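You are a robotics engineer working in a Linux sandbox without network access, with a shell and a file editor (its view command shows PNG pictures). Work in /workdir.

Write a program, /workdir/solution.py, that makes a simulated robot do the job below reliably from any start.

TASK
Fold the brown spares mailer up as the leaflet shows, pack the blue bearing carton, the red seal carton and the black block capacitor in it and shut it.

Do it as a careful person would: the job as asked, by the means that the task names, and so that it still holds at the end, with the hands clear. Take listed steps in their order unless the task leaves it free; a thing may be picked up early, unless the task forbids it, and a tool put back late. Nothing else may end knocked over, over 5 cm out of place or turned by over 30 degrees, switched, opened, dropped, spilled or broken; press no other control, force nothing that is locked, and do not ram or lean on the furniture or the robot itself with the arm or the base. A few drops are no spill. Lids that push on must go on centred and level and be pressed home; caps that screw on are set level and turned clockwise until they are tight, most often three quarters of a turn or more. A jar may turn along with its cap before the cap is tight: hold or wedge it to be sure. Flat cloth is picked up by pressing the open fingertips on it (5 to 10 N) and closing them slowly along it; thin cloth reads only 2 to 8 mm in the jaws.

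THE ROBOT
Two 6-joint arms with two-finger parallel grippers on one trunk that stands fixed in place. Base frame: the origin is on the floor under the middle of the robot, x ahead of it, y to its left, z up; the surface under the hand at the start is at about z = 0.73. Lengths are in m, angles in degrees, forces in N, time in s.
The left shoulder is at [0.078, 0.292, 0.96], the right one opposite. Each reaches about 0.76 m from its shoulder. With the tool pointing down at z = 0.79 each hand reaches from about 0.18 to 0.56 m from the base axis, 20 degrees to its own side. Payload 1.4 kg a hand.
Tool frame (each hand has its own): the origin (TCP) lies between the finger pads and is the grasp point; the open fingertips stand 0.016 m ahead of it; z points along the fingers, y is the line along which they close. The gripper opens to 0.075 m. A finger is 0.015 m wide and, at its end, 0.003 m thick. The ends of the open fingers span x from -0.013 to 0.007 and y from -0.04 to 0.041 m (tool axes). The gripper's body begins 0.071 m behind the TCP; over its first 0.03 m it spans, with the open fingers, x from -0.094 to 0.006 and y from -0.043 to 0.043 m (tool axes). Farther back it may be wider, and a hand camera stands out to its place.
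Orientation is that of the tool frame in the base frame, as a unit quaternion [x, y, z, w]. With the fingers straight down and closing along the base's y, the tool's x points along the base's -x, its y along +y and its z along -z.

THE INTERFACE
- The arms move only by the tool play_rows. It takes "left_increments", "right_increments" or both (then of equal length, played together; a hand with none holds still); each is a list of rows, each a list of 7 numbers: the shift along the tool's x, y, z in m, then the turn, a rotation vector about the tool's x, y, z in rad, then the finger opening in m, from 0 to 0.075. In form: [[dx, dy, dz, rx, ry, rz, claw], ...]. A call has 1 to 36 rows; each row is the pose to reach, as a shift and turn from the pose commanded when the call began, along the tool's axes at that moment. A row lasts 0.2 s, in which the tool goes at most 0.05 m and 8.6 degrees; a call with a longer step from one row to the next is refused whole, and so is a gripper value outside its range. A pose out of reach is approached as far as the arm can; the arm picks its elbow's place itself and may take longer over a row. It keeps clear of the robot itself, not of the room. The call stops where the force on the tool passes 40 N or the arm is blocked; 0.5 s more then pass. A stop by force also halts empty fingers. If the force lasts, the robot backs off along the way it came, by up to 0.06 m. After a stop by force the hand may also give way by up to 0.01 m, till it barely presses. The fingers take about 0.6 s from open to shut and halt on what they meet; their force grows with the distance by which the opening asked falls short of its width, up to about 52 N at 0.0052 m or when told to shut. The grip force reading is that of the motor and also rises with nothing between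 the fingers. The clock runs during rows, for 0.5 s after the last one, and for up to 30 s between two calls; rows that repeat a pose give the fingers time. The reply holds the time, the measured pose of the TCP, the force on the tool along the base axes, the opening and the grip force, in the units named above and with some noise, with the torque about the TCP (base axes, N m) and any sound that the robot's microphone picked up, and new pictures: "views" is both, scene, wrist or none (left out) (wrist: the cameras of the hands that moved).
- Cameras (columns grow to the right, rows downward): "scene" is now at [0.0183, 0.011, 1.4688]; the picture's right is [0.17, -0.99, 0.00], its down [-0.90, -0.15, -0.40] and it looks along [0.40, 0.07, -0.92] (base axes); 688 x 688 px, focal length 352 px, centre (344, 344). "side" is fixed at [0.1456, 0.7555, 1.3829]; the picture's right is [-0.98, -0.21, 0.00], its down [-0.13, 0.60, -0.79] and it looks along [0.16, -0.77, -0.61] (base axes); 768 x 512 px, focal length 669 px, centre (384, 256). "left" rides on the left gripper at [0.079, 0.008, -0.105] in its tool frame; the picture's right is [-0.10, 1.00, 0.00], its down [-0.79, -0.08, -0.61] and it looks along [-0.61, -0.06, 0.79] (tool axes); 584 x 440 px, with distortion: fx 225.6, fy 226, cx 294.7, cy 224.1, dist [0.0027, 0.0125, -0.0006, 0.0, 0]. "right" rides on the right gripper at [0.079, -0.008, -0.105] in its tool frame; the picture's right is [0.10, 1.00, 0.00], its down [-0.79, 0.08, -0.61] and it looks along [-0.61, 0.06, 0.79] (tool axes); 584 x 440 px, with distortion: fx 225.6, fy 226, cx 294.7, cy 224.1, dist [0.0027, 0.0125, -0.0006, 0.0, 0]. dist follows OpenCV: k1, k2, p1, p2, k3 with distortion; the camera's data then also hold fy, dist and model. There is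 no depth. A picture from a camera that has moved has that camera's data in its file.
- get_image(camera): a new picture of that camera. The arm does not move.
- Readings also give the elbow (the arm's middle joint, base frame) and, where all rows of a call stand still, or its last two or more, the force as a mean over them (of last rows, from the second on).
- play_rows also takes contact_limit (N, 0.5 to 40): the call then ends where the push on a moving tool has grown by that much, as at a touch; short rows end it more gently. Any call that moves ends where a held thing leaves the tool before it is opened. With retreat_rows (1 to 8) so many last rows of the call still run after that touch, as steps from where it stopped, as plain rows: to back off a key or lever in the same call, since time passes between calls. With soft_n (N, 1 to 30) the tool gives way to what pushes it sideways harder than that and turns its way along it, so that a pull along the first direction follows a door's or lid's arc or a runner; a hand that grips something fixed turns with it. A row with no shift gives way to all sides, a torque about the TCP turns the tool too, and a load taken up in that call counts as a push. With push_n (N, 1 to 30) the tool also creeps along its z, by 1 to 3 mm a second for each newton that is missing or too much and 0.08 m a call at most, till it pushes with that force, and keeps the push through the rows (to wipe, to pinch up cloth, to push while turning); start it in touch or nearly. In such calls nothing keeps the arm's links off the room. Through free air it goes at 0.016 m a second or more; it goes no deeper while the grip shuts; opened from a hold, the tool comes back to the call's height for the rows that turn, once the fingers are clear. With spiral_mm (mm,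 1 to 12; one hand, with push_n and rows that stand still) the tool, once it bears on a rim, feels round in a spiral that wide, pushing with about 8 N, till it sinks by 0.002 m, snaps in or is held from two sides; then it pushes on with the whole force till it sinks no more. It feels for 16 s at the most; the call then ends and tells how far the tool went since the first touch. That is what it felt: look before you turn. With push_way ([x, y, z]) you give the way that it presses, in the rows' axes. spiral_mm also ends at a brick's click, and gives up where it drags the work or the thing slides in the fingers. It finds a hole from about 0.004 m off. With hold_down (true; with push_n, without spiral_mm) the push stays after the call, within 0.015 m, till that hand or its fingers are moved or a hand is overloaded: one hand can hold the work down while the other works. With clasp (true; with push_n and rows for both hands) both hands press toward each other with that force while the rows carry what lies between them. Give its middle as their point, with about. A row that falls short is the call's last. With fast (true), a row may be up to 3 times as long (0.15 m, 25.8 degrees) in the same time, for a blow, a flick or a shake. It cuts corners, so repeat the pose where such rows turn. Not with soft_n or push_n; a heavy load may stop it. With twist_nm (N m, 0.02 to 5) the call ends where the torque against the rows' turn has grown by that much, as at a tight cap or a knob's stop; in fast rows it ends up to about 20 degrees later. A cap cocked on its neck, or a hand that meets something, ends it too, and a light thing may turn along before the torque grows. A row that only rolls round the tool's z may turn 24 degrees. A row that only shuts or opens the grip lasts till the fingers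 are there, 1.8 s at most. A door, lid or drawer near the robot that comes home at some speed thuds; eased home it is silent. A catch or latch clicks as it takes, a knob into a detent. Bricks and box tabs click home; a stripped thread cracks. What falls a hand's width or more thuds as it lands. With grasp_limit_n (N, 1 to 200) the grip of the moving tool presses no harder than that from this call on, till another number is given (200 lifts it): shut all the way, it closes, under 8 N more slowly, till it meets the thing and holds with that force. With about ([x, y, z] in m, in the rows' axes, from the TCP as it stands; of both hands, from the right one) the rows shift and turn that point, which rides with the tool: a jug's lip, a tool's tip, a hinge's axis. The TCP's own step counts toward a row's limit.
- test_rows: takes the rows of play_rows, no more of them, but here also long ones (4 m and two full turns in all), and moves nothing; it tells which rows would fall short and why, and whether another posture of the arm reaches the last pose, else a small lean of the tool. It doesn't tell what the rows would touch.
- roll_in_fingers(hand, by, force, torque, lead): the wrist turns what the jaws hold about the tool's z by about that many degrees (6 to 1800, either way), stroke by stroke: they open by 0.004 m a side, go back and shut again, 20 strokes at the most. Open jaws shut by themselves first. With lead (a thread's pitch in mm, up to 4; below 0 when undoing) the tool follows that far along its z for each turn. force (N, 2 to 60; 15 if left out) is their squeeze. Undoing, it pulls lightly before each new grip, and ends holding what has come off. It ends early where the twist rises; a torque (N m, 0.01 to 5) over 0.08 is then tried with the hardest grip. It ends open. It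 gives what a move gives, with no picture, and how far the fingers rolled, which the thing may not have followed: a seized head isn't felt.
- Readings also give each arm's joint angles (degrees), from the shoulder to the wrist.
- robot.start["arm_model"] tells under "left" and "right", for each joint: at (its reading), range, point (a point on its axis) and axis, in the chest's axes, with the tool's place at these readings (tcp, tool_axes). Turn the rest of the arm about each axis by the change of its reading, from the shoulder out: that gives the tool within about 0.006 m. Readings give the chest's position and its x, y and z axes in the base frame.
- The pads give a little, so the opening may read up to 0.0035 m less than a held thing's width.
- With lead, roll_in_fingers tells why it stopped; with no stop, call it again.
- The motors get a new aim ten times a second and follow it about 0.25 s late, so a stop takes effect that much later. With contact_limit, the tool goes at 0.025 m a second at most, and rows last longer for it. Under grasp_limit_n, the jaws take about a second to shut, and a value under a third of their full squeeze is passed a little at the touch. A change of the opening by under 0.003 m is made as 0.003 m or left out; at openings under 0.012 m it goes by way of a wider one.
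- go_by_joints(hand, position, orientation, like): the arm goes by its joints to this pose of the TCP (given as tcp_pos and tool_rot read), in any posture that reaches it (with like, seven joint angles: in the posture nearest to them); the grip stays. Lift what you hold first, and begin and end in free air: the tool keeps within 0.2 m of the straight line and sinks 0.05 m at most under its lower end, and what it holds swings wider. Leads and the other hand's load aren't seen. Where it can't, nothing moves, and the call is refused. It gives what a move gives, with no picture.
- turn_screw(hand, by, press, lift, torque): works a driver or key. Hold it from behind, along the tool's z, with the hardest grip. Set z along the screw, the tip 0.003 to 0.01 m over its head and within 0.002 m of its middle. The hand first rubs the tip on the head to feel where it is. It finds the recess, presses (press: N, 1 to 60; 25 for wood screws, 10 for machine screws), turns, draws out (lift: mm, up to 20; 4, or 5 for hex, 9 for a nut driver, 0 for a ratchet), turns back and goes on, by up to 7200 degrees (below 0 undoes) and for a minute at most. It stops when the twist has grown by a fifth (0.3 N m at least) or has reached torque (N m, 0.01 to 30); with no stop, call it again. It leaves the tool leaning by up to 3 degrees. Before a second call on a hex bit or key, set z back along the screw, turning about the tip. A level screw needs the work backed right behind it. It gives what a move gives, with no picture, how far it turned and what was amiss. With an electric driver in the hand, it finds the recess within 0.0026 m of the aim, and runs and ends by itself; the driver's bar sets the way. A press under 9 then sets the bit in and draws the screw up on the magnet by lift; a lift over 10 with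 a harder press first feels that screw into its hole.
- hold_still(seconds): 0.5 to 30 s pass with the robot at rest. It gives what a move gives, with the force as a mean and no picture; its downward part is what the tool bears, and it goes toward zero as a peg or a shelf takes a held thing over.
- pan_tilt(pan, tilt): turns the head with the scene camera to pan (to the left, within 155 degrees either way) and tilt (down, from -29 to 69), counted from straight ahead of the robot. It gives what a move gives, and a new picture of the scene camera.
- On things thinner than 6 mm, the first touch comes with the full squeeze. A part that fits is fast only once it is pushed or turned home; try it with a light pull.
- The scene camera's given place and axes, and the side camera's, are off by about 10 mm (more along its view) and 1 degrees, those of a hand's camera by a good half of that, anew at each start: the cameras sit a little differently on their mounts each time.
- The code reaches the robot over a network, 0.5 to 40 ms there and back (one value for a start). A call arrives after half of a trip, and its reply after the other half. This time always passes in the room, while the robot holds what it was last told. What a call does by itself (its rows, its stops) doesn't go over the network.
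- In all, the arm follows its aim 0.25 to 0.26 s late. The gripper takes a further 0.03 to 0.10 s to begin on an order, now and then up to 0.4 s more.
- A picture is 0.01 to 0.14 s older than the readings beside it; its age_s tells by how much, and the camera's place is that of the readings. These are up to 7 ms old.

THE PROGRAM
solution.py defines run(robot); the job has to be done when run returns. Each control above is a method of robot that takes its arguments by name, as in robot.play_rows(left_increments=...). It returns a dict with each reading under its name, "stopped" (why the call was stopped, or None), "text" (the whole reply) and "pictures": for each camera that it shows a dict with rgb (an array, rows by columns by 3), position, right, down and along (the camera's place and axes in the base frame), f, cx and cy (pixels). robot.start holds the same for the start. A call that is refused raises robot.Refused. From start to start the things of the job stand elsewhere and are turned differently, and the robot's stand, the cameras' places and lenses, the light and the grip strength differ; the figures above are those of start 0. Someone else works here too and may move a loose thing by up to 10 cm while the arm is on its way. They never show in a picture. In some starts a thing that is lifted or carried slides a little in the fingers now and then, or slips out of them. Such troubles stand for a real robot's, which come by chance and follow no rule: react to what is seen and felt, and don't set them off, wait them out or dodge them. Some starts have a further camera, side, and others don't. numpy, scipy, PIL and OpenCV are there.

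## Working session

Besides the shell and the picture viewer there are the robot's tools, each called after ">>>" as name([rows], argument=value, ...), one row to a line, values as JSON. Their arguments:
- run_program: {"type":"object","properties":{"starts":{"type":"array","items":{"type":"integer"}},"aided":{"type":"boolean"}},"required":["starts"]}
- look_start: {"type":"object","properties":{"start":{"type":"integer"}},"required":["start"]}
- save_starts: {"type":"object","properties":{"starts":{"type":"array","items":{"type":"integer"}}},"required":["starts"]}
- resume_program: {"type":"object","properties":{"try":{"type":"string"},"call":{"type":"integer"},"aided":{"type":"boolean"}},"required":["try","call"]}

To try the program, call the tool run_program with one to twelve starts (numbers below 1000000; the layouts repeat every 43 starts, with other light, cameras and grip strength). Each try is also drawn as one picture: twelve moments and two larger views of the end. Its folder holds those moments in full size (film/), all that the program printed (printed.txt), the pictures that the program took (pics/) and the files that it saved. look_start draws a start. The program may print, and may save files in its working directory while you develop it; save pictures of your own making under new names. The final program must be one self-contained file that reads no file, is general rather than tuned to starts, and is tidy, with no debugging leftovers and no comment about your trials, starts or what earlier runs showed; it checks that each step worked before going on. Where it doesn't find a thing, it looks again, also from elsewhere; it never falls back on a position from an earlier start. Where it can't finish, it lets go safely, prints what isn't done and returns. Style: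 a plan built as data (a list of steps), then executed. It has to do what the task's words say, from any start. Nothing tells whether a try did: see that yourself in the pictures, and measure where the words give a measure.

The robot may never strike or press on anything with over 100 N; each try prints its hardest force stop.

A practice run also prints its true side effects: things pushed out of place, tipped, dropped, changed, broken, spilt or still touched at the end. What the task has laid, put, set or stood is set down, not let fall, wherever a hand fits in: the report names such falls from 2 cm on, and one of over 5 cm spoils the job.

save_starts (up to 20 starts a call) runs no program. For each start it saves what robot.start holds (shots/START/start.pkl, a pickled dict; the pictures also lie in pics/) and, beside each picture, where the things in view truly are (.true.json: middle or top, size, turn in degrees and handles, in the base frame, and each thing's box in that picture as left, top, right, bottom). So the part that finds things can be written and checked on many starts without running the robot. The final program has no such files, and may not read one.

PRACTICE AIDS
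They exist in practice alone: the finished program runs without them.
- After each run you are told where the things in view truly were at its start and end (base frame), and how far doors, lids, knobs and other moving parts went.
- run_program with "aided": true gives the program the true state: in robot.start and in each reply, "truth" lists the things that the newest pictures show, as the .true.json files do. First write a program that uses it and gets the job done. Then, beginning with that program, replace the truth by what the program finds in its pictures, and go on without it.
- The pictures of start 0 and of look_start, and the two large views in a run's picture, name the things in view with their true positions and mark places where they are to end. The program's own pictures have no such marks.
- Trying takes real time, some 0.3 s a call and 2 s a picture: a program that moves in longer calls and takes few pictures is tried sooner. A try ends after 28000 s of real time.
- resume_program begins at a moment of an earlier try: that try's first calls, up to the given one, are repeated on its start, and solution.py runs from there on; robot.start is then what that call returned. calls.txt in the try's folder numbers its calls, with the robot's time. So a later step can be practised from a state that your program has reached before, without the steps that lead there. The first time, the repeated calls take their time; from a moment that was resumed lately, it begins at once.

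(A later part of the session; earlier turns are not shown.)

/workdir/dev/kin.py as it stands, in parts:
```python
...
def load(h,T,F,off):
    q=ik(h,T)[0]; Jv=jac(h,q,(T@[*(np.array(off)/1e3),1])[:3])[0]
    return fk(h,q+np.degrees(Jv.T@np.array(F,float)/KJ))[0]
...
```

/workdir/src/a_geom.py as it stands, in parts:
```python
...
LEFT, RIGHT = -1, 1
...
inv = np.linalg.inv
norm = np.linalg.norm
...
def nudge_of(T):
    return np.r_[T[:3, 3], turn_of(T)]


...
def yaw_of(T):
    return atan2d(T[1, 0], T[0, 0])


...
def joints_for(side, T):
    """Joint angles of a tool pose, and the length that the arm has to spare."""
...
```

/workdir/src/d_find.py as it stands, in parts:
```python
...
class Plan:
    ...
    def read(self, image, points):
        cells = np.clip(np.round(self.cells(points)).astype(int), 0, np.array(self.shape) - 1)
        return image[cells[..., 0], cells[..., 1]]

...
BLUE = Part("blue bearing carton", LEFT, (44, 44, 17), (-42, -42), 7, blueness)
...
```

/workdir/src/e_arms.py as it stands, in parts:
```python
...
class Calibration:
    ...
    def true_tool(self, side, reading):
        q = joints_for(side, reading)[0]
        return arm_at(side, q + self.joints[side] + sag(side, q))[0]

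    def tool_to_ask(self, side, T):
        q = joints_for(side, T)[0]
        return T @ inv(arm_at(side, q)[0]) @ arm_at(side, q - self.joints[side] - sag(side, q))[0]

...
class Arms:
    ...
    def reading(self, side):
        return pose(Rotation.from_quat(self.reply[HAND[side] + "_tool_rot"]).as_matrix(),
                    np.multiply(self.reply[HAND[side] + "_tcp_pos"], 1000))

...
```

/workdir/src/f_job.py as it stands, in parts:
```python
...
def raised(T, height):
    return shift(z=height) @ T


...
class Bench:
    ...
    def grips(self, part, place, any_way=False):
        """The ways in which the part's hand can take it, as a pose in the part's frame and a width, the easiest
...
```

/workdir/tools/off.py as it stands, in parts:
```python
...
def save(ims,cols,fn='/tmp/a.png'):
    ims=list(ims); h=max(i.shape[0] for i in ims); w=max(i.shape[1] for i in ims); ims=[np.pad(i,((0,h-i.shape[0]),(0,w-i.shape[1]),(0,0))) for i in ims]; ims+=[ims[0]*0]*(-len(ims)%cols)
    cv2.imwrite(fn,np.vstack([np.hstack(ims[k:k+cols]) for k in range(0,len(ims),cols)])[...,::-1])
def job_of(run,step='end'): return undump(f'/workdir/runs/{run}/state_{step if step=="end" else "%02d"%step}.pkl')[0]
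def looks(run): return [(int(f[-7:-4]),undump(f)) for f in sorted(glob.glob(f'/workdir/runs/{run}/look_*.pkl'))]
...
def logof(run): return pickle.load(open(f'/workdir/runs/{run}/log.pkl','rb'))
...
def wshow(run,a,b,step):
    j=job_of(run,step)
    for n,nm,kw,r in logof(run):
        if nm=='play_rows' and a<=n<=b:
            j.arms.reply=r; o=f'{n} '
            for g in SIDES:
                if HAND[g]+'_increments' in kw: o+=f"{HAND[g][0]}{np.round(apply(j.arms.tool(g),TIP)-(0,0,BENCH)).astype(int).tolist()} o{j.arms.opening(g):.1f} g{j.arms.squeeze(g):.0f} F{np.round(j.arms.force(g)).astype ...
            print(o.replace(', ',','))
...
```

>>> run_program(starts=[8,2,35,58,64,82], aided=true)

```text
start 8: the program ran to its end; ended at 103 s after 95 calls; force stops 0; side effects: none; picture: runs/092_start8/film.png
truly, at the start (base frame, m): brown spares mailer middle [0.437, 0.112, 0.731], turned -111.0 degrees; blue bearing carton middle [0.62, 0.433, 0.738], turned -3.0 degrees; brown spares mailer inside top [0.441, 0.11, 0.733], turned -111.0 degrees; red seal carton middle [0.711, 0.324, 0.74], turned -41.0 degrees; black block capacitor middle [0.485, -0.167, 0.739], turned 155.0 degrees; brown spares mailer left front ear middle [0.402, 0.246, 0.731], turned to -0.0 degrees (shut 90.0, open 0.0); brown spares mailer left wall top middle [0.495, 0.261, 0.731], turned to -0.0 degrees (shut 90.0, open 0.0); brown spares mailer left inner wall middle [0.507, 0.292, 0.731], turned to -0.0 degrees (shut 90.0, open 0.0); brown spares mailer left outer wall middle [0.483, 0.228, 0.731], turned to -0.0 degrees (shut 90.0, open 0.0); brown spares mailer front wall middle [0.36, 0.141, 0.731], turned to 0.0 degrees (shut 90.0, open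 0.0); brown spares mailer right inner wall middle [0.367, -0.069, 0.731], turned to -0.0 degrees (shut 90.0, open 0.0); brown spares mailer right front ear middle [0.321, 0.036, 0.731], turned to -0.0 degrees (shut 90.0, open 0.0); brown spares mailer right wall top middle [0.38, -0.038, 0.731], turned to -0.0 degrees (shut 90.0, open 0.0); brown spares mailer left back ear middle [0.554, 0.187, 0.731], turned to 0.0 degrees (shut 90.0, open 0.0); brown spares mailer right outer wall middle [0.392, -0.005, 0.731], turned to -0.0 degrees (shut 90.0, open 0.0); brown spares mailer back wall middle [0.515, 0.081, 0.731], turned to -0.0 degrees (shut 90.0, open 0.0)
truly, at the end (base frame, m): brown spares mailer middle [0.437, 0.112, 0.731], turned -111.0 degrees; blue bearing carton middle [0.573, 0.384, 0.738], turned 9.0 degrees; brown spares mailer inside top [0.441, 0.11, 0.733], turned -111.0 degrees; red seal carton middle [0.711, 0.324, 0.74], turned -41.0 degrees; black block capacitor middle [0.485, -0.167, 0.739], turned 155.0 degrees; brown spares mailer left front ear middle [0.402, 0.246, 0.731], turned to -0.0 degrees (shut 90.0, open 0.0); brown spares mailer front wall middle [0.36, 0.141, 0.731], turned to 0.0 degrees (shut 90.0, open 0.0); brown spares mailer right inner wall middle [0.367, -0.069, 0.731], turned to -0.0 degrees (shut 90.0, open 0.0); brown spares mailer left outer wall middle [0.483, 0.228, 0.731], turned to -0.0 degrees (shut 90.0, open 0.0); brown spares mailer left wall top middle [0.495, 0.261, 0.731], turned to -0.0 degrees (shut 90.0, open 0.0); brown spares mailer left inner wall middle [0.507, 0.292, 0.731], turned to -0.0 degrees (shut 90.0, open 0.0); brown spares mailer right front ear middle [0.321, 0.036, 0.731], turned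 to -0.0 degrees (shut 90.0, open 0.0); brown spares mailer right wall top middle [0.38, -0.038, 0.731], turned to -0.0 degrees (shut 90.0, open 0.0); brown spares mailer right outer wall middle [0.392, -0.005, 0.731], turned to -0.0 degrees (shut 90.0, open 0.0); brown spares mailer left back ear middle [0.554, 0.187, 0.731], turned to 0.0 degrees (shut 90.0, open 0.0); brown spares mailer right back ear middle [0.473, -0.023, 0.731], turned to 0.0 degrees (shut 90.0, open 0.0)
truly, parts that move: brown spares mailer left front ear turns from 90 (shut) to 0 (open) degrees: -0 at the start, -0 to -0 on the way, -0 at the end; brown spares mailer left wall top turns from 90 (shut) to 0 (open) degrees: -0 at the start, -0 to -0 on the way, -0 at the end; brown spares mailer left inner wall turns from 90 (shut) to 0 (open) degrees: -0 at the start, -0 to -0 on the way, -0 at the end; brown spares mailer left outer wall turns from 90 (shut) to 0 (open) degrees: -0 at the start, -0 to -0 on the way, -0 at the end; brown spares mailer front wall turns from 90 (shut) to 0 (open) degrees: 0 at the start, 0 to 0 on the way, 0 at the end; brown spares mailer right inner wall turns from 90 (shut) to 0 (open) degrees: -0 at the start, -0 to -0 on the way, -0 at the end; brown spares mailer right front ear turns from 90 (shut) to 0 (open) degrees: -0 at the start, -0 to -0 on the way, -0 at the end; brown spares mailer right wall top turns from 90 (shut) to 0 (open) degrees: -0 at the start, -0 to -0 on the way, -0 at the end
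3 [36-48] FAIL 434,102,-113/437,112,-111 :: move the blue bearing carton aside: the hand missed the blue bearing carton
   [62] STOP stopped in row 3 (left hand): the force on the tool changed by as much as was asked; the commanded p
4 [64-67] FAIL 434,102,-113/437,112,-111 :: move the red seal carton aside: the red seal carton lies where the hand cannot take it
4 [71-74] FAIL 434,102,-113/437,112,-111 :: move the red seal carton aside: the red seal carton lies where the hand cannot take it
4 [78-81] FAIL 434,102,-113/437,112,-111 :: move the red seal carton aside: the red seal carton lies where the hand cannot take it
4 [85-88] FAIL 434,102,-113/437,112,-111 :: move the red seal carton aside: the red seal carton lies where the hand cannot take it
UNDONE ['move the red seal carton aside']

start 2: the program ran to its end; ended at 661 s after 491 calls; force stops 1, the hardest at 40 N; side effects: none; picture: runs/092_start2/film.png
truly, at the start (base frame, m): brown spares mailer middle [0.403, 0.047, 0.731], turned 176.0 degrees; blue bearing carton middle [0.493, 0.26, 0.738], turned -147.0 degrees; brown spares mailer inside top [0.402, 0.043, 0.733], turned 176.0 degrees; red seal carton middle [0.365, 0.289, 0.74], turned -107.0 degrees; black block capacitor middle [0.39, -0.307, 0.739], turned 144.0 degrees; brown spares mailer right back ear middle [0.284, -0.026, 0.731], turned to 0.0 degrees (shut 90.0, open 0.0); brown spares mailer right lid wing middle [0.286, -0.109, 0.731], turned to 0.0 degrees (shut 90.0, open 0.0); brown spares mailer right outer wall middle [0.278, 0.056, 0.731], turned to -0.0 degrees (shut 90.0, open 0.0); brown spares mailer right wall top middle [0.243, 0.059, 0.731], turned to -0.0 degrees (shut 90.0, open 0.0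); brown spares mailer right inner wall middle [0.209, 0.061, 0.731], turned to -0.0 degrees (shut 90.0, open 0.0); brown spares mailer front wall middle [0.409, 0.13, 0.731], turned to 0.0 degrees (shut 90.0, open 0.0); brown spares mailer right front ear middle [0.296, 0.137, 0.731], turned to -0.0 degrees (shut 90.0, open 0.0); brown spares mailer back wall middle [0.397, -0.036, 0.731], turned to -0.0 degrees (shut 90.0, open 0.0); brown spares mailer lid middle [0.391, -0.117, 0.731], turned to -0.0 degrees (shut 90.0, open 0.0); brown spares mailer left front ear middle [0.521, 0.12, 0.731], turned to -0.0 degrees (shut 90.0, open 0.0); brown spares mailer tuck flap middle [0.385, -0.194, 0.731], turned to -0.0 degrees (shut 90.0, open 0.0)
truly, at the end (base frame, m): brown spares mailer middle [0.377, -0.013, 0.731], turned -91.0 degrees; blue bearing carton middle [0.373, 0.032, 0.741], turned 178.0 degrees; brown spares mailer inside top [0.381, -0.013, 0.733], turned -91.0 degrees; red seal carton middle [0.377, -0.012, 0.743], turned -2.0 degrees; black block capacitor middle [0.38, -0.063, 0.742], turned 178.0 degrees; brown spares mailer right wall top middle [0.375, -0.103, 0.795], turned to 82.2 degrees (shut 90.0, open 0.0); brown spares mailer left wall top middle [0.378, 0.077, 0.795], turned to 80.2 degrees (shut 90.0, open 0.0); brown spares mailer left front ear middle [0.349, 0.077, 0.762], turned to 89.5 degrees (shut 90.0, open 0.0); brown spares mailer right outer wall middle [0.375, -0.107, 0.763], turned to 89.6 degrees (shut 90.0, open 0.0); brown spares mailer right inner wall middle [0.375, -0.099, 0.765], turned to 97.1 degrees (shut 90.0, open 0.0); brown spares mailer left outer wall middle [0.378, 0.08, 0.763], turned to 89.6 degrees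 (shut 90.0, open 0.0); brown spares mailer right lid wing middle [0.377, -0.09, 0.77], turned to 103.2 degrees (shut 90.0, open 0.0); brown spares mailer left inner wall middle [0.378, 0.073, 0.765], turned to 99.1 degrees (shut 90.0, open 0.0); brown spares mailer left lid wing middle [0.38, 0.065, 0.77], turned to 99.2 degrees (shut 90.0, open 0.0); brown spares mailer right back ear middle [0.404, -0.104, 0.761], turned to 89.5 degrees (shut 90.0, open 0.0); brown spares mailer left back ear middle [0.407, 0.077, 0.761], turned to 89.5 degrees (shut 90.0, open 0.0)
truly, parts that move: brown spares mailer right back ear turns from 90 (shut) to 0 (open) degrees: 0 at the start, 0 to 172 on the way, 89.5 at the end; brown spares mailer right lid wing turns from 90 (shut) to 0 (open) degrees: 0 at the start, -16.3 to 172 on the way, 103.2 at the end; brown spares mailer right outer wall turns from 90 (shut) to 0 (open) degrees: -0 at the start, -0 to 90.1 on the way, 89.6 at the end; brown spares mailer right wall top turns from 90 (shut) to 0 (open) degrees: -0 at the start, -0.1 to 98.1 on the way, 82.2 at the end; brown spares mailer right inner wall turns from 90 (shut) to 0 (open) degrees: -0 at the start, -0 to 110.1 on the way, 97.1 at the end; brown spares mailer front wall turns from 90 (shut) to 0 (open) degrees: 0 at the start, -26.1 to 91.6 on the way, 89.2 at the end; brown spares mailer right front ear turns from 90 (shut) to 0 (open) degrees: -0 at the start, -0 to 172 on the way, 89.4 at the end; brown spares mailer back wall turns from 90 (shut) to 0 (open) degrees: -0 at the start, -0 to 138.8 on the way, 91.2 at the end
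   [82] STOP stopped in row 3 (right hand): the force on the tool passed its limit at 40 N (the readings are from
6 [68-85] FAIL 412,54,177/350,75,-157 :: square the blank: stopped in row 3 (right hand): the force on the tool passed its limit at 40 N (the readings are from after the stop); the commanded pose is now the measured one
   [277] erect: back89 beL91  l2.1[0,2,3] r2.2[5,-2,24]
   [285] astride: back67 beL86  l44.2[0,0,0] r2.2[4,-1,21]
   [289] dragged: back91  l2.9[0,0,9] r2.2[2,-1,22]
   [292] hard:  l2.2[-1,1,-2] r2.2[4,-3,22]
   [323] heard click
   [363] heard click
17 [335] roll the left side w: 387,3,-89/375,-4,-91 iL94/100
   [391] STOP stopped in row 2 (left hand): the force on the tool changed by as much as was asked; the commanded p
   [405] STOP stopped in row 2 (left hand): the force on the tool changed by as much as was asked; the commanded p
   [420] STOP stopped in row 2 (right hand): the force on the tool changed by as much as was asked; the commanded 
27 [471] crease the lid: 395,-7,-92/382,-14,-93 lid17 tuck75/76 wL100/99 iL90/99 wR106/104 tR90/82
   [479] STOP stopped in row 13 (left hand): the held thing left the tool; the commanded pose is now the measured 
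   [481] entering: lid70 tuck113  l40.2[2,1,0] r45.1[0,0,0]
   [483] down: lid90 tuck89  l75.0[-1,2,4] r45.1[-1,0,0]
28 [477] shut the lid: 389,-6,-90/377,-13,-91 lid81 iL90/99 tR90/82
UNDONE []

start 35: the program ran to its end; ended at 506 s after 376 calls; force stops 0; side effects: none; picture: runs/092_start35/film.png
truly, at the start (base frame, m): brown spares mailer middle [0.461, 0.079, 0.731], turned -72.0 degrees; blue bearing carton middle [0.688, 0.344, 0.738], turned 25.0 degrees; brown spares mailer inside top [0.465, 0.08, 0.733], turned -72.0 degrees; red seal carton middle [0.497, 0.319, 0.74], turned 109.0 degrees; black block capacitor middle [0.634, -0.219, 0.739], turned -169.0 degrees; brown spares mailer right front ear middle [0.417, -0.053, 0.731], turned to -0.0 degrees (shut 90.0, open 0.0); large former block middle [0.42, 0.54, 0.736], turned -8.0 degrees; brown spares mailer front wall middle [0.382, 0.054, 0.731], turned to 0.0 degrees (shut 90.0, open 0.0); small former block middle [0.43, 0.64, 0.736], turned 8.0 degrees; brown spares mailer right outer wall middle [0.499, -0.04, 0.731], turned to -0.0 degrees (shut 90.0, open 0.0); brown spares mailer right wall top middle [0.509, -0.074, 0.731], turned to -0.0 degrees (shut 90.0, open 0.0); brown spares mailer right inner wall middle [0.519, -0.106, 0.731], turned to -0.0 degrees (shut 90.0, open 0.0); brown spares mailer left front ear middle [0.349, 0.161, 0.731], turned to -0.0 degrees (shut 90.0, open 0.0); steel clamp collar middle [0.545, 0.555, 0.735], turned -90.0 degrees; brown spares mailer right back ear middle [0.573, -0.004, 0.731], turned to 0.0 degrees (shut 90.0, open 0.0); brown spares mailer back wall middle [0.54, 0.104, 0.731], turned to -0.0 degrees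 (shut 90.0, open 0.0)
truly, at the end (base frame, m): brown spares mailer middle [0.395, -0.009, 0.731], turned -93.0 degrees; blue bearing carton middle [0.607, 0.38, 0.738], turned 3.0 degrees; brown spares mailer inside top [0.399, -0.01, 0.733], turned -93.0 degrees; red seal carton middle [0.472, 0.354, 0.74], turned 96.0 degrees; black block capacitor middle [0.572, -0.225, 0.739], turned -173.0 degrees; brown spares mailer right lid wing middle [0.445, -0.117, 0.844], turned to -1.4 degrees (shut 90.0, open 0.0); brown spares mailer left lid wing middle [0.455, 0.093, 0.844], turned to -1.1 degrees (shut 90.0, open 0.0); brown spares mailer left wall top middle [0.399, 0.081, 0.795], turned to 80.3 degrees (shut 90.0, open 0.0); brown spares mailer right wall top middle [0.39, -0.1, 0.795], turned to 82.2 degrees (shut 90.0, open 0.0); brown spares mailer left front ear middle [0.37, 0.082, 0.762], turned to 89.5 degrees (shut 90.0, open 0.0); brown spares mailer right front ear middle [0.361, -0.098, 0.762], turned to 89.4 degrees (shut 90.0, open 0.0); brown spares mailer left outer wall middle [0.399, 0.084, 0.763], turned to 89.6 degrees (shut 90.0, open 0.0); brown spares mailer right outer wall middle [0.39, -0.103, 0.763], turned to 89.6 degrees (shut 90.0, open 0.0); brown spares mailer left inner wall middle [0.399, 0.077, 0.765], turned to 99.0 degrees (shut 90.0, open 0.0); brown spares mailer right inner wall middle [0.39, -0.096, 0.765], turned to 97.1 degrees (shut 90.0, open 0.0); brown spares mailer left back ear middle [0.429, 0.079, 0.762], turned to 89.5 degrees (shut 90.0, open 0.0)
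truly, parts that move: brown spares mailer right front ear turns from 90 (shut) to 0 (open) degrees: -0 at the start, -0 to 172 on the way, 89.4 at the end; brown spares mailer front wall turns from 90 (shut) to 0 (open) degrees: 0 at the start, -25.8 to 91.8 on the way, 89.1 at the end; brown spares mailer right outer wall turns from 90 (shut) to 0 (open) degrees: -0 at the start, -0.6 to 90.4 on the way, 89.6 at the end; brown spares mailer right wall top turns from 90 (shut) to 0 (open) degrees: -0 at the start, -0.1 to 98.8 on the way, 82.2 at the end; brown spares mailer right inner wall turns from 90 (shut) to 0 (open) degrees: -0 at the start, -0 to 111.4 on the way, 97.1 at the end; brown spares mailer left front ear turns from 90 (shut) to 0 (open) degrees: -0 at the start, -0 to 172 on the way, 89.5 at the end; brown spares mailer right back ear turns from 90 (shut) to 0 (open) degrees: 0 at the start, 0 to 170.3 on the way, 89.4 at the end; brown spares mailer back wall turns from 90 (shut) to 0 (open) degrees: -0 at the start, -0 to 139 on the way, 88.9 at the end
   [43] STOP stopped in row 3 (left hand): the force on the tool changed by as much as was asked; the commanded p
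   [208] erect: back91  l1.9[-1,-4,11] r2.2[1,-1,22]
   [215] astride: back68  l43.9[1,0,0] r2.2[1,-2,22]
   [219] dragged: back87 beL90  l2.9[-1,-1,10] r2.2[1,-1,21]
   [222] hard:  l2.2[1,2,0] r2.2[2,-2,22]
   [238] STOP stopped in row 3 (right hand): the held thing left the tool; the commanded pose is now the measured 
   [242] heard click
   [273] heard click
17 [254] roll the left side w: 383,1,-90/388,-9,-93,t1 iL92/100 tR75/82 iR85/97
19 [290-303] FAIL 386,-0,-90/395,-9,-93 lid-3 tR70/82 iR80/97 :: pack the blue bearing carton: the hand missed the blue bearing carton
19 [308-326] FAIL 386,-1,-90/395,-9,-93 lid-2 tR67/82 iR75/97 :: pack the blue bearing carton: the hand missed the blue bearing carton
19 [331-347] FAIL 386,-0,-91/395,-9,-93 lid-3 tR67/82 iR74/97 :: pack the blue bearing carton: the hand missed the blue bearing carton
19 [352-368] FAIL 387,-1,-90/395,-9,-93 lid-3 tR69/82 iR74/97 :: pack the blue bearing carton: the hand missed the blue bearing carton
UNDONE ['pack the blue bearing carton']

start 58: the program ran to its end; ended at 146 s after 114 calls; force stops 0; side effects: none; picture: runs/092_start58/film.png
truly, at the start (base frame, m): brown spares mailer middle [0.435, -0.141, 0.731], turned -131.0 degrees; blue bearing carton middle [0.668, 0.012, 0.738], turned 7.0 degrees; brown spares mailer inside top [0.438, -0.143, 0.733], turned -131.0 degrees; red seal carton middle [0.475, 0.2, 0.74], turned -75.0 degrees; black block capacitor middle [0.521, -0.442, 0.739], turned 116.0 degrees; small former block middle [0.43, 0.49, 0.736], turned 8.0 degrees; large former block middle [0.42, 0.39, 0.736], turned -8.0 degrees; brown spares mailer right front ear middle [0.299, -0.173, 0.731], turned to -0.0 degrees (shut 90.0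, open 0.0); steel clamp collar middle [0.545, 0.405, 0.735], turned -90.0 degrees; brown spares mailer right outer wall middle [0.353, -0.235, 0.731], turned to -0.0 degrees (shut 90.0, open 0.0); brown spares mailer right wall top middle [0.33, -0.262, 0.731], turned to -0.0 degrees (shut 90.0, open 0.0); medium former block middle [0.58, 0.495, 0.736], turned 0.0 degrees; brown spares mailer front wall middle [0.372, -0.087, 0.731], turned to 0.0 degrees (shut 90.0, open 0.0); brown spares mailer right inner wall middle [0.308, -0.287, 0.731], turned to -0.0 degrees (shut 90.0, open 0.0); brown spares mailer right back ear middle [0.423, -0.279, 0.731], turned to 0.0 degrees (shut 90.0, open 0.0); brass wing nut middle [0.62, 0.38, 0.744], turned -65.0 degrees
truly, at the end (base frame, m): brown spares mailer middle [0.435, -0.141, 0.731], turned -131.0 degrees; blue bearing carton middle [0.585, 0.221, 0.738], turned -8.0 degrees; brown spares mailer inside top [0.438, -0.143, 0.733], turned -131.0 degrees; red seal carton middle [0.571, 0.328, 0.74], turned -85.0 degrees; black block capacitor middle [0.521, -0.442, 0.739], turned 116.0 degrees; brown spares mailer right inner wall middle [0.308, -0.287, 0.731], turned to -0.0 degrees (shut 90.0, open 0.0); brown spares mailer right wall top middle [0.33, -0.262, 0.731], turned to -0.0 degrees (shut 90.0, open 0.0); brown spares mailer right outer wall middle [0.353, -0.235, 0.731], turned to -0.0 degrees (shut 90.0, open 0.0); brown spares mailer right front ear middle [0.299, -0.173, 0.731], turned to -0.0 degrees (shut 90.0, open 0.0); brown spares mailer right back ear middle [0.423, -0.279, 0.731], turned to 0.0 degrees (shut 90.0, open 0.0); large former block middle [0.42, 0.39, 0.736], turned -8.0 degrees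; brown spares mailer front wall middle [0.372, -0.087, 0.731], turned to 0.0 degrees (shut 90.0, open 0.0); brown spares mailer right lid wing middle [0.491, -0.327, 0.731], turned to 0.0 degrees (shut 90.0, open 0.0); brown spares mailer back wall middle [0.498, -0.195, 0.731], turned to -0.0 degrees (shut 90.0, open 0.0); small former block middle [0.43, 0.49, 0.736], turned 8.0 degrees; brown spares mailer lid middle [0.559, -0.248, 0.731], turned to -0.0 degrees (shut 90.0, open 0.0)
truly, parts that move: brown spares mailer right front ear turns from 90 (shut) to 0 (open) degrees: -0 at the start, -0 to -0 on the way, -0 at the end; brown spares mailer right outer wall turns from 90 (shut) to 0 (open) degrees: -0 at the start, -0 to -0 on the way, -0 at the end; brown spares mailer right wall top turns from 90 (shut) to 0 (open) degrees: -0 at the start, -0 to -0 on the way, -0 at the end; brown spares mailer front wall turns from 90 (shut) to 0 (open) degrees: 0 at the start, 0 to 0 on the way, 0 at the end; brown spares mailer right inner wall turns from 90 (shut) to 0 (open) degrees: -0 at the start, -0 to -0 on the way, -0 at the end; brown spares mailer right back ear turns from 90 (shut) to 0 (open) degrees: 0 at the start, 0 to 0 on the way, 0 at the end; brown spares mailer right lid wing turns from 90 (shut) to 0 (open) degrees: 0 at the start, 0 to 0 on the way, 0 at the end; brown spares mailer back wall turns from 90 (shut) to 0 (open) degrees: -0 at the start, -0 to -0 on the way, -0 at the end
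   [63] STOP stopped in row 7 (right hand): the force on the tool changed by as much as was asked; the commanded 
5 [57-68] FAIL 431,-141,-131/435,-141,-131 :: move the black block capacitor aside: the hand missed the black block capacitor
   [78] STOP stopped in row 7 (right hand): the force on the tool changed by as much as was asked; the commanded 
5 [73-83] FAIL 431,-141,-131/435,-141,-131 :: move the black block capacitor aside: the hand missed the black block capacitor
   [94] STOP stopped in row 7 (right hand): the force on the tool changed by as much as was asked; the commanded 
5 [88-99] FAIL 431,-141,-131/435,-141,-131 :: move the black block capacitor aside: the hand missed the black block capacitor
5 [104-107] FAIL 431,-141,-131/435,-141,-131 :: move the black block capacitor aside: the black block capacitor lies where the hand cannot take it
UNDONE ['move the black block capacitor aside']

start 64: the program ran to its end; ended at 602 s after 439 calls; force stops 0; side effects: none; picture: runs/092_start64/film.png
truly, at the start (base frame, m): brown spares mailer middle [0.249, -0.035, 0.731], turned -95.0 degrees; blue bearing carton middle [0.517, 0.211, 0.738], turned 1.0 degrees; brown spares mailer inside top [0.253, -0.035, 0.733], turned -95.0 degrees; red seal carton middle [0.387, 0.171, 0.74], turned 29.0 degrees; black block capacitor middle [0.236, -0.428, 0.739], turned 103.0 degrees; brown spares mailer left inner wall middle [0.265, 0.158, 0.731], turned to -0.0 degrees (shut 90.0, open 0.0); brown spares mailer left wall top middle [0.263, 0.124, 0.731], turned to -0.0 degrees (shut 90.0, open 0.0); large former block middle [0.27, 0.44, 0.736], turned -8.0 degrees; brown spares mailer left outer wall middle [0.26, 0.09, 0.731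], turned to -0.0 degrees (shut 90.0, open 0.0); brown spares mailer left front ear middle [0.177, 0.084, 0.731], turned to -0.0 degrees (shut 90.0, open 0.0); brown spares mailer left back ear middle [0.34, 0.07, 0.731], turned to 0.0 degrees (shut 90.0, open 0.0); steel clamp collar middle [0.395, 0.455, 0.735], turned -90.0 degrees; small former block middle [0.28, 0.54, 0.736], turned 8.0 degrees; brown spares mailer right back ear middle [0.321, -0.154, 0.731], turned to 0.0 degrees (shut 90.0, open 0.0); brown spares mailer right outer wall middle [0.239, -0.16, 0.731], turned to -0.0 degrees (shut 90.0, open 0.0); brown spares mailer right wall top middle [0.236, -0.194, 0.731], turned to -0.0 degrees (shut 90.0, open 0.0)
truly, at the end (base frame, m): brown spares mailer middle [0.374, 0.005, 0.731], turned -87.0 degrees; blue bearing carton middle [0.367, 0.048, 0.741], turned 3.0 degrees; brown spares mailer inside top [0.378, 0.005, 0.733], turned -87.0 degrees; red seal carton middle [0.373, 0.004, 0.743], turned -2.0 degrees; black block capacitor middle [0.374, -0.043, 0.742], turned -180.0 degrees; brown spares mailer right wall top middle [0.379, -0.085, 0.795], turned to 79.8 degrees (shut 90.0, open 0.0); brown spares mailer left wall top middle [0.369, 0.095, 0.795], turned to 80.8 degrees (shut 90.0, open 0.0); brown spares mailer right front ear middle [0.35, -0.086, 0.762], turned to 89.5 degrees (shut 90.0, open 0.0); large former block middle [0.27, 0.44, 0.736], turned -8.0 degrees; brown spares mailer left front ear middle [0.339, 0.093, 0.762], turned to 89.5 degrees (shut 90.0, open 0.0); brown spares mailer right outer wall middle [0.38, -0.088, 0.763], turned to 89.6 degrees (shut 90.0, open 0.0); brown spares mailer right inner wall middle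 [0.379, -0.081, 0.765], turned to 99.4 degrees (shut 90.0, open 0.0); brown spares mailer left outer wall middle [0.368, 0.099, 0.763], turned to 89.6 degrees (shut 90.0, open 0.0); brown spares mailer right lid wing middle [0.38, -0.071, 0.77], turned to 103.2 degrees (shut 90.0, open 0.0); brown spares mailer left inner wall middle [0.369, 0.091, 0.765], turned to 98.4 degrees (shut 90.0, open 0.0); brown spares mailer left lid wing middle [0.371, 0.084, 0.769], turned to 98.9 degrees (shut 90.0, open 0.0)
truly, parts that move: brown spares mailer left inner wall turns from 90 (shut) to 0 (open) degrees: -0 at the start, -0 to 111 on the way, 98.4 at the end; brown spares mailer left wall top turns from 90 (shut) to 0 (open) degrees: -0 at the start, -0.1 to 98.2 on the way, 80.8 at the end; brown spares mailer left outer wall turns from 90 (shut) to 0 (open) degrees: -0 at the start, -4.3 to 90.3 on the way, 89.6 at the end; brown spares mailer left front ear turns from 90 (shut) to 0 (open) degrees: -0 at the start, -0 to 172 on the way, 89.5 at the end; brown spares mailer left back ear turns from 90 (shut) to 0 (open) degrees: 0 at the start, 0 to 169.7 on the way, 89.5 at the end; brown spares mailer right back ear turns from 90 (shut) to 0 (open) degrees: 0 at the start, 0 to 171.6 on the way, 89.5 at the end; brown spares mailer right outer wall turns from 90 (shut) to 0 (open) degrees: -0 at the start, -0 to 90.4 on the way, 89.6 at the end; brown spares mailer right wall top turns from 90 (shut) to 0 (open) degrees: -0 at the start, -0.1 to 98.8 on the way, 79.8 at the end
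   [137] STOP stopped in row 1 (right hand): the held thing left the tool; the commanded pose is now the measured 
   [206] erect: back89 beL90  l2.3[-1,-3,11] r2.3[1,-1,21]
   [212] astride: back68 beL86  l44.1[-1,-1,0] r2.3[1,-2,20]
   [216] dragged: back87 beL90  l2.7[-1,-2,10] r2.3[-1,-1,22]
   [219] hard:  l2.3[0,0,-1] r2.3[1,-1,20]
   [245] heard click
   [268] STOP stopped in row 2 (left hand): the held thing left the tool; the commanded pose is now the measured o
   [287] heard click
17 [258] roll the left side w: 384,0,-90/376,10,-88 iL88/99
   [315] STOP stopped in row 2 (left hand): the force on the tool changed by as much as was asked; the commanded p
   [326] STOP stopped in row 6 (left hand): the held thing left the tool; the commanded pose is now the measured o
20 [317-329] FAIL 384,-1,-90/377,10,-88 lid-4 tL93/81 tR90/80 :: pack the red seal carton: the red seal carton slipped out
   [361] STOP stopped in row 7 (right hand): the force on the tool changed by as much as was asked; the commanded 
   [365] STOP stopped in row 2 (right hand): the force on the tool changed by as much as was asked; the commanded 
27 [419] crease the lid: 389,-4,-89/381,7,-87 lid15 tuck80 wL97/99 tL96/81 wR103/104 tR92/80
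   [427] STOP stopped in row 13 (left hand): the held thing left the tool; the commanded pose is now the measured 
   [429] entering: lid70 tuck114  l39.5[-2,0,2] r46.0[0,0,-1]
   [431] down: lid88 tuck91  l74.9[0,3,4] r46.0[-1,-1,0]
28 [425] shut the lid: 382,-6,-89/374,5,-87 lid80 tL96/81 tR92/80
UNDONE []

start 82: the program ran to its end; ended at 638 s after 488 calls; force stops 0; side effects: none; picture: runs/092_start82/film.png
truly, at the start (base frame, m): brown spares mailer middle [0.472, -0.137, 0.731], turned -92.0 degrees; blue bearing carton middle [0.622, 0.195, 0.738], turned 92.0 degrees; brown spares mailer inside top [0.476, -0.137, 0.733], turned -92.0 degrees; red seal carton middle [0.685, 0.038, 0.74], turned 64.0 degrees; black block capacitor middle [0.337, -0.322, 0.739], turned -13.0 degrees; brown spares mailer right front ear middle [0.386, -0.246, 0.731], turned to -0.0 degrees (shut 90.0, open 0.0); brown spares mailer front wall middle [0.389, -0.133, 0.731], turned to 0.0 degrees (shut 90.0, open 0.0); brown spares mailer right outer wall middle [0.467, -0.262, 0.731], turned to -0.0 degrees (shut 90.0, open 0.0); brown spares mailer right wall top middle [0.466, -0.296, 0.731], turned to -0.0 degrees (shut 90.0, open 0.0); brown spares mailer right inner wall middle [0.464, -0.33, 0.731], turned to -0.0 degrees (shut 90.0, open 0.0); large former block middle [0.42, 0.39, 0.736], turned -8.0 degrees; small former block middle [0.43, 0.49, 0.736], turned 8.0 degrees; brown spares mailer right back ear middle [0.549, -0.252, 0.731], turned to 0.0 degrees (shut 90.0, open 0.0); brown spares mailer left front ear middle [0.395, -0.021, 0.731], turned to -0.0 degrees (shut 90.0, open 0.0); brown spares mailer back wall middle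 [0.555, -0.14, 0.731], turned to -0.0 degrees (shut 90.0, open 0.0); brown spares mailer left outer wall middle [0.477, -0.012, 0.731], turned to -0.0 degrees (shut 90.0, open 0.0)
truly, at the end (base frame, m): brown spares mailer middle [0.392, -0.009, 0.731], turned -92.0 degrees; blue bearing carton middle [0.622, 0.195, 0.738], turned 92.0 degrees; brown spares mailer inside top [0.396, -0.009, 0.733], turned -92.0 degrees; red seal carton middle [0.522, 0.196, 0.74], turned 77.0 degrees; black block capacitor middle [0.554, -0.385, 0.739], turned -10.0 degrees; brown spares mailer right lid wing middle [0.442, -0.116, 0.844], turned to -0.8 degrees (shut 90.0, open 0.0); brown spares mailer right wall top middle [0.388, -0.099, 0.795], turned to 80.2 degrees (shut 90.0, open 0.0); brown spares mailer left lid wing middle [0.453, 0.093, 0.844], turned to -8.5 degrees (shut 90.0, open 0.0); brown spares mailer left wall top middle [0.395, 0.081, 0.795], turned to 81.1 degrees (shut 90.0, open 0.0); brown spares mailer right front ear middle [0.359, -0.098, 0.762], turned to 89.5 degrees (shut 90.0, open 0.0); brown spares mailer left front ear middle [0.366, 0.082, 0.762], turned to 89.4 degrees (shut 90.0, open 0.0); brown spares mailer right outer wall middle [0.388, -0.103, 0.763], turned to 89.6 degrees (shut 90.0, open 0.0); brown spares mailer right inner wall middle [0.388, -0.096, 0.765], turned to 99.1 degrees (shut 90.0, open 0.0); brown spares mailer left outer wall middle [0.395, 0.084, 0.763], turned to 89.6 degrees (shut 90.0, open 0.0); large former block middle [0.42, 0.39, 0.736], turned -8.0 degrees; brown spares mailer left inner wall middle [0.395, 0.077, 0.765], turned to 98.1 degrees (shut 90.0, open 0.0)
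truly, parts that move: brown spares mailer right front ear turns from 90 (shut) to 0 (open) degrees: -0 at the start, -0 to 171.2 on the way, 89.5 at the end; brown spares mailer front wall turns from 90 (shut) to 0 (open) degrees: 0 at the start, -27.3 to 89.3 on the way, 89.1 at the end; brown spares mailer right outer wall turns from 90 (shut) to 0 (open) degrees: -0 at the start, -0 to 90.4 on the way, 89.6 at the end; brown spares mailer right wall top turns from 90 (shut) to 0 (open) degrees: -0 at the start, -0 to 98.5 on the way, 80.2 at the end; brown spares mailer right inner wall turns from 90 (shut) to 0 (open) degrees: -0 at the start, -0 to 110.5 on the way, 99.1 at the end; brown spares mailer right back ear turns from 90 (shut) to 0 (open) degrees: 0 at the start, 0 to 170.1 on the way, 89.4 at the end; brown spares mailer left front ear turns from 90 (shut) to 0 (open) degrees: -0 at the start, -0 to 172 on the way, 89.4 at the end; brown spares mailer back wall turns from 90 (shut) to 0 (open) degrees: -0 at the start, -0 to 139.3 on the way, 89.1 at the end
   [45] STOP stopped in row 3 (left hand): the force on the tool changed by as much as was asked; the commanded p
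   [216] erect: back89  l2.1[0,0,6] r2.1[1,-1,20]
   [223] astride: back68  l44.1[0,0,0] r2.1[1,-1,20]
   [227] dragged: back91 feL91 beL91  l2.7[0,-1,12] r2.1[-1,0,19]
   [230] hard:  l2.1[1,1,0] r2.1[0,-1,20]
   [261] heard click
   [289] STOP stopped in row 2 (left hand): the held thing left the tool; the commanded pose is now the measured o
   [307] heard click
17 [273] roll the left side w: 385,-1,-90/391,-8,-92 lid-8/-1 tL74/82 iL93/99 iR94/99
19 [324-358] FAIL 386,-2,-91/392,-9,-92 lid-5 tL73/81 :: pack the blue bearing carton: the blue bearing carton is not where it was seen
19 [362-399] FAIL 387,-2,-91/392,-9,-92 lid-4 tL74/81 :: pack the blue bearing carton: the blue bearing carton is not where it was seen
19 [403-440] FAIL 387,-2,-91/392,-9,-92 lid-5 tL74/81 iR92/99 :: pack the blue bearing carton: the blue bearing carton is not where it was seen
19 [444-481] FAIL 386,-2,-91/392,-9,-92 lid-5 tL76/81 tR85/80 iR93/99 :: pack the blue bearing carton: the blue bearing carton is not where it was seen
UNDONE ['pack the blue bearing carton']
```

```bash
cd /workdir; sed -n '/    def footprint(self, frame)/,/^def greyness/p' src/d_find.py; cat > /tmp/a.py <<'E'
exec(open('/workdir/tools/off.py').read())
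def pl(j): return {p.name[:4]:(np.round(T[:2,3]).astype(int).tolist(),round(yaw_of(T))) for p,T in j.places.items()}
for run,st,a,b in (('092_start8',3,37,63),('092_start35',19,290,326),('092_start58',5,57,99),('092_start82',19,324,345)):
    print('==',run,pl(job_of(run,st)),'\n end',pl(job_of(run))); wshow(run,a,b,st)
E
python /tmp/a.py
```

```text
    def footprint(self, frame):
        return apply(frame, self.solid.corners[[0, 2, 6, 4]])

    def match(self, view, plan, around, yaws, allowed):
        colours, shown = view.plan(plan.grid)
        like = self.likeness(*np.moveaxis(hue(colours) - view.bench, -1, 0))
        ground = np.maximum(view.benchness(colours), 0.7 * np.maximum(view.cardness(colours), 1 - like))
        return plan.best(like, ground, shown, lambda yaw: [shadow(self.solid, around @ pose(rz(yaw)), view, self.size[2]) - around[:2, 3]],
                         yaws, 9, allowed)

    def find_near(self, view, frame, radius, step):
        """The score and pose of the part within a radius of where it is thought to be."""
        x, y = frame[:2, 3]
        half = radius + 60
        plan = Plan((x - half, x + half), (y - half, y + half), step, self.size[2])
        near = np.hypot(plan.x - x, plan.y - y) <= radius
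        return self.match(view, plan, on_bench(x, y, 0), np.arange(0, self.period, 2.5 * step), near)

    def find(self, view):
        """The score and pose of the part anywhere within its hand's reach."""
        plan = whole_bench(4, self.size[2] / 2)
        within = norm((plan.grid - shoulder(self.side))[..., :2], axis=-1) < 730
        _, frame = self.match(view, plan, on_bench(*view.pose[:2, 3], 0), range(0, self.period, 30), within)
        return self.find_near(view, frame, 14, 2)

    def search(self, views):
        """The score and pose of the part, where the views have their say on each other's best guesses."""
        guesses = [self.find(view)[1] for view in views]
        checks = [[self.find_near(view, guess, 14, 2) for view in views] for guess in guesses]
        return max(max(checks, key=lambda check: sum(max(score, 0) ** 2 for score, _ in check)), key=lambda pair: pair[0])


def greyness(red, blue):
== 092_start8 {'blue': ([628, 416], 85), 'red ': ([716, 306], 55), 'blac': ([472, -178], 65)} 
 end {'blue': ([575, 370], 98), 'red ': ([716, 306], 55), 'blac': ([472, -178], 65)}
37 l[627,414,77] o69.0 g0 F[-1,0,0] 
39 l[627,416,38] o69.0 g0 F[0,0,0] 
40 l[626,420,39] o69.0 g0 F[-1,0,0] 
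41 l[626,420,37] o69.0 g0 F[0,-1,0] 
42 l[626,421,6] o69.0 g0 F[1,0,1] 
43 l[625,420,6] o0.0 g11 F[1,0,-1] 
44 l[625,421,5] o68.1 g0 F[0,0,-1] 
45 l[625,420,74] o68.1 g0 F[1,0,0] 
49 l[623,420,73] o68.1 g0 F[1,1,0] 
50 l[585,421,172] o68.1 g0 F[0,-1,0] 
51 l[271,271,200] o68.1 g0 F[2,0,0] 
52 r[269,-327,241] o75.0 g0 F[0,0,1] 
53 r[269,-270,201] o75.0 g0 F[0,-1,0] 
54 l[625,419,77] o68.1 g0 F[-1,-1,0] 
56 l[650,368,76] o68.1 g0 F[-1,0,1] 
58 l[648,369,38] o68.1 g0 F[0,0,0] 
59 l[650,369,7] o68.1 g0 F[-1,0,1] 
60 l[650,370,6] o43.7 g12 F[-2,0,0] 
61 l[574,370,14] o43.7 g12 F[-1,0,0] 
62 l[577,370,12] o43.5 g11 F[1,-1,0] 
63 l[575,370,12] o67.4 g0 F[0,0,-1] 
== 092_start35 {'blue': ([575, 360], 7), 'red ': ([450, 365], 9), 'blac': ([570, -210], 100)} 
 end {'blue': ([579, 390], 5), 'red ': ([450, 365], 9), 'blac': ([570, -210], 100)}
290 l[268,268,200] o24.7 g0 F[1,0,0] 
294 l[579,357,88] o68.4 g0 F[-1,0,0] 
296 l[585,357,51] o68.4 g0 F[0,1,1] 
297 l[585,356,18] o68.4 g0 F[-1,1,0] 
298 l[586,357,17] o0.0 g22 F[1,0,2] 
299 l[587,357,18] o67.9 g0 F[1,0,0] 
300 l[582,357,87] o67.9 g0 F[0,0,-1] 
304 l[584,356,97] o67.9 g0 F[2,-1,0] 
305 l[538,354,192] o67.9 g0 F[-1,-1,-1] 
306 l[268,269,199] o67.9 g0 F[2,-2,0] 
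307 r[271,-270,201] o24.5 g0 F[0,0,0] 
308 r[270,-270,201] o24.5 g0 F[0,0,0] 
312 l[329,-20,122] o73.9 g0 F[-1,1,0] 
314 l[268,268,199] o73.9 g0 F[0,-1,-1] 
315 l[581,356,90] o67.9 g0 F[-2,0,1] 
317 l[581,375,88] o67.9 g0 F[-2,0,0] 
319 l[581,373,50] o67.9 g0 F[-1,0,1] 
320 l[584,373,17] o67.9 g0 F[0,-1,0] 
321 l[583,373,17] o0.0 g34 F[1,0,-1] 
322 l[584,372,17] o67.9 g0 F[0,1,0] 
323 l[579,373,86] o67.9 g0 F[-1,0,0] 
== 092_start58 {'blue': ([570, 220], 3), 'red ': ([570, 325], 3), 'blac': ([748, -316], 160)} 
 end {'blue': ([570, 220], 3), 'red ': ([570, 325], 3), 'blac': ([761, -317], 173)}
57 l[271,269,199] o61.8 g0 F[0,0,-1] 
58 r[751,-316,80] o71.9 g0 F[-2,-1,1] 
60 r[751,-313,42] o71.9 g0 F[1,0,1] 
61 r[749,-314,36] o71.9 g0 F[2,0,0] 
62 r[750,-313,39] o71.9 g0 F[0,0,-1] 
63 r[751,-313,23] o71.9 g0 F[-3,0,1] 
64 r[749,-312,22] o71.9 g0 F[3,0,0] 
65 r[750,-314,76] o71.9 g0 F[-2,0,1] 
69 l[272,269,197] o61.8 g0 F[1,0,0] 
70 l[270,270,198] o61.8 g0 F[0,0,-1] 
71 r[748,-315,76] o71.9 g0 F[2,0,0] 
72 r[688,-302,156] o71.9 g0 F[2,0,0] 
73 r[269,-268,201] o71.9 g0 F[1,0,0] 
74 r[748,-311,79] o71.9 g0 F[-2,0,0] 
76 r[754,-315,42] o71.9 g0 F[-3,0,0] 
77 r[754,-316,39] o71.9 g0 F[0,-1,0] 
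78 r[758,-317,17] o71.9 g0 F[1,0,0] 
79 r[758,-317,17] o71.9 g0 F[0,0,-1] 
80 r[754,-316,77] o71.9 g0 F[0,0,-1] 
84 l[271,269,197] o61.8 g0 F[-1,-1,0] 
85 l[270,269,198] o61.8 g0 F[0,0,1] 
86 r[754,-315,80] o71.9 g0 F[-1,0,0] 
87 r[691,-308,156] o71.9 g0 F[1,0,-1] 
88 r[271,-268,201] o71.9 g0 F[0,1,0] 
89 r[754,-314,81] o71.9 g0 F[-2,0,0] 
91 r[758,-315,40] o71.9 g0 F[1,-1,1] 
92 r[762,-317,41] o71.9 g0 F[-2,0,0] 
93 r[759,-317,35] o71.9 g0 F[2,-1,-1] 
94 r[769,-317,23] o71.9 g0 F[0,0,1] 
95 r[769,-317,23] o71.9 g0 F[-2,0,0] 
96 r[757,-316,74] o71.9 g0 F[-3,0,0] 
== 092_start82 {'blue': ([608, 200], 5), 'red ': ([505, 210], 79), 'blac': ([555, -375], 81)} 
 end {'blue': ([610, 206], 5), 'red ': ([505, 210], 79), 'blac': ([555, -375], 81)}
324 l[269,269,200] o24.9 g0 F[-1,0,0] 
328 l[608,200,75] o68.1 g0 F[-3,0,0] 
330 l[269,269,201] o68.1 g0 F[1,0,1] 
331 l[271,330,240] o68.1 g0 F[-1,0,-1] r[271,-330,241] o24.3 g0 F[0,-1,1] 
335 l[611,206,76] o68.1 g0 F[-1,1,0] 
337 l[271,270,200] o68.1 g0 F[1,1,0] 
338 l[270,331,240] o68.1 g0 F[0,1,-1] r[271,-329,241] o24.3 g0 F[0,-1,-1] 
342 l[610,206,79] o68.1 g0 F[-1,0,1] 
344 l[270,271,201] o68.1 g0 F[1,0,1] 
345 l[271,330,241] o68.1 g0 F[0,0,0] r[271,-329,241] o24.3 g0 F[0,0,0] 
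```

```bash
cd /workdir; cat > /tmp/a.py <<'E'
exec(open('/workdir/tools/off.py').read())
j=job_of('092_start35',19); print({s:np.round(v,1) for s,v in j.arms.calibration.joints.items()})
for n,nm,kw,r in logof('092_start35'):
    if n in (290,294,297): j.arms.reply=r; print(n,r['left_joint angles'],np.round(joints_for(LEFT,j.arms.reading(LEFT))[0],1),[k for k in r if 'reach' in k])
g,w=next(j.grips(BLUE,j.places[BLUE])); T=raised(j.places[BLUE]@g,70); print(joints_for(LEFT,T), np.round(nudge_of(inv(T)@j.arms.calibration.true_tool(LEFT,j.arms.calibration.tool_to_ask(LEFT,T))),1))
import os
ims=[]
for run,n,cam in (('092_start35',295,'left'),('092_start82',329,'left'),('092_start58',59,'right')):
    t=[r['t'] for k,nm,kw,r in logof(run) if k==n][0]
    c=[f for f in sorted(glob.glob(f'/workdir/runs/{run}/pics/*_{cam}.json'))]
    c=[f for f in c if 'true' not in f]
    rd=[r for k,nm,kw,r in logof(run) if k==n-1][0]; p=np.array(rd[cam+'_tcp_pos'])
    best=min(c,key=lambda f: abs(norm(np.array(json.load(open(f))['position'])-p)-0.1316)+abs(int(os.path.basename(f)[:3])-n-25)*1e-4); print(best)
    ims.append(cv2.imread(best[:-4]+'png')[...,::-1])
L=[l for k,l in looks('092_start58') if k<40][-1]
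ims+= [L['views'][0].raw[130:570,50:634], L['views'][2].raw]
save(ims,3)
E
python /tmp/a.py
```

```text
{-1: array([-3.8, -0.8,  1. ,  3.1, -4. ,  1.7]), 1: array([ 1.9, -1.8,  1.2, -2.3,  1.1,  2.4])}
290 [10.6, -5.8, 0.0, 116.6, 62.4, 93.3, 5.7] [ 10.5  -5.8 116.6  62.4  93.3   5.7] []
294 [-2.9, 40.2, 0.0, 86.2, 16.2, 93.1, -0.5] [-2.9 40.2 86.2 16.1 93.1 -0.4] []
297 [-2.5, 49.4, 0.0, 87.5, 6.1, 93.7, 0.4] [-2.5 49.4 87.4  6.2 93.7  0.3] []
(array([-6.6, 42.7, 85.5, 21.8, 90. , -0. ]), 95.60416105909411) [ 0.4  0.   0.   0.   0.1 -0. ]Traceback (most recent call last):
  File "/tmp/a.py", line 9, in <module>
    t=[r['t'] for k,nm,kw,r in logof(run) if k==n][0]
       ~^^^^^
KeyError: 't'
```

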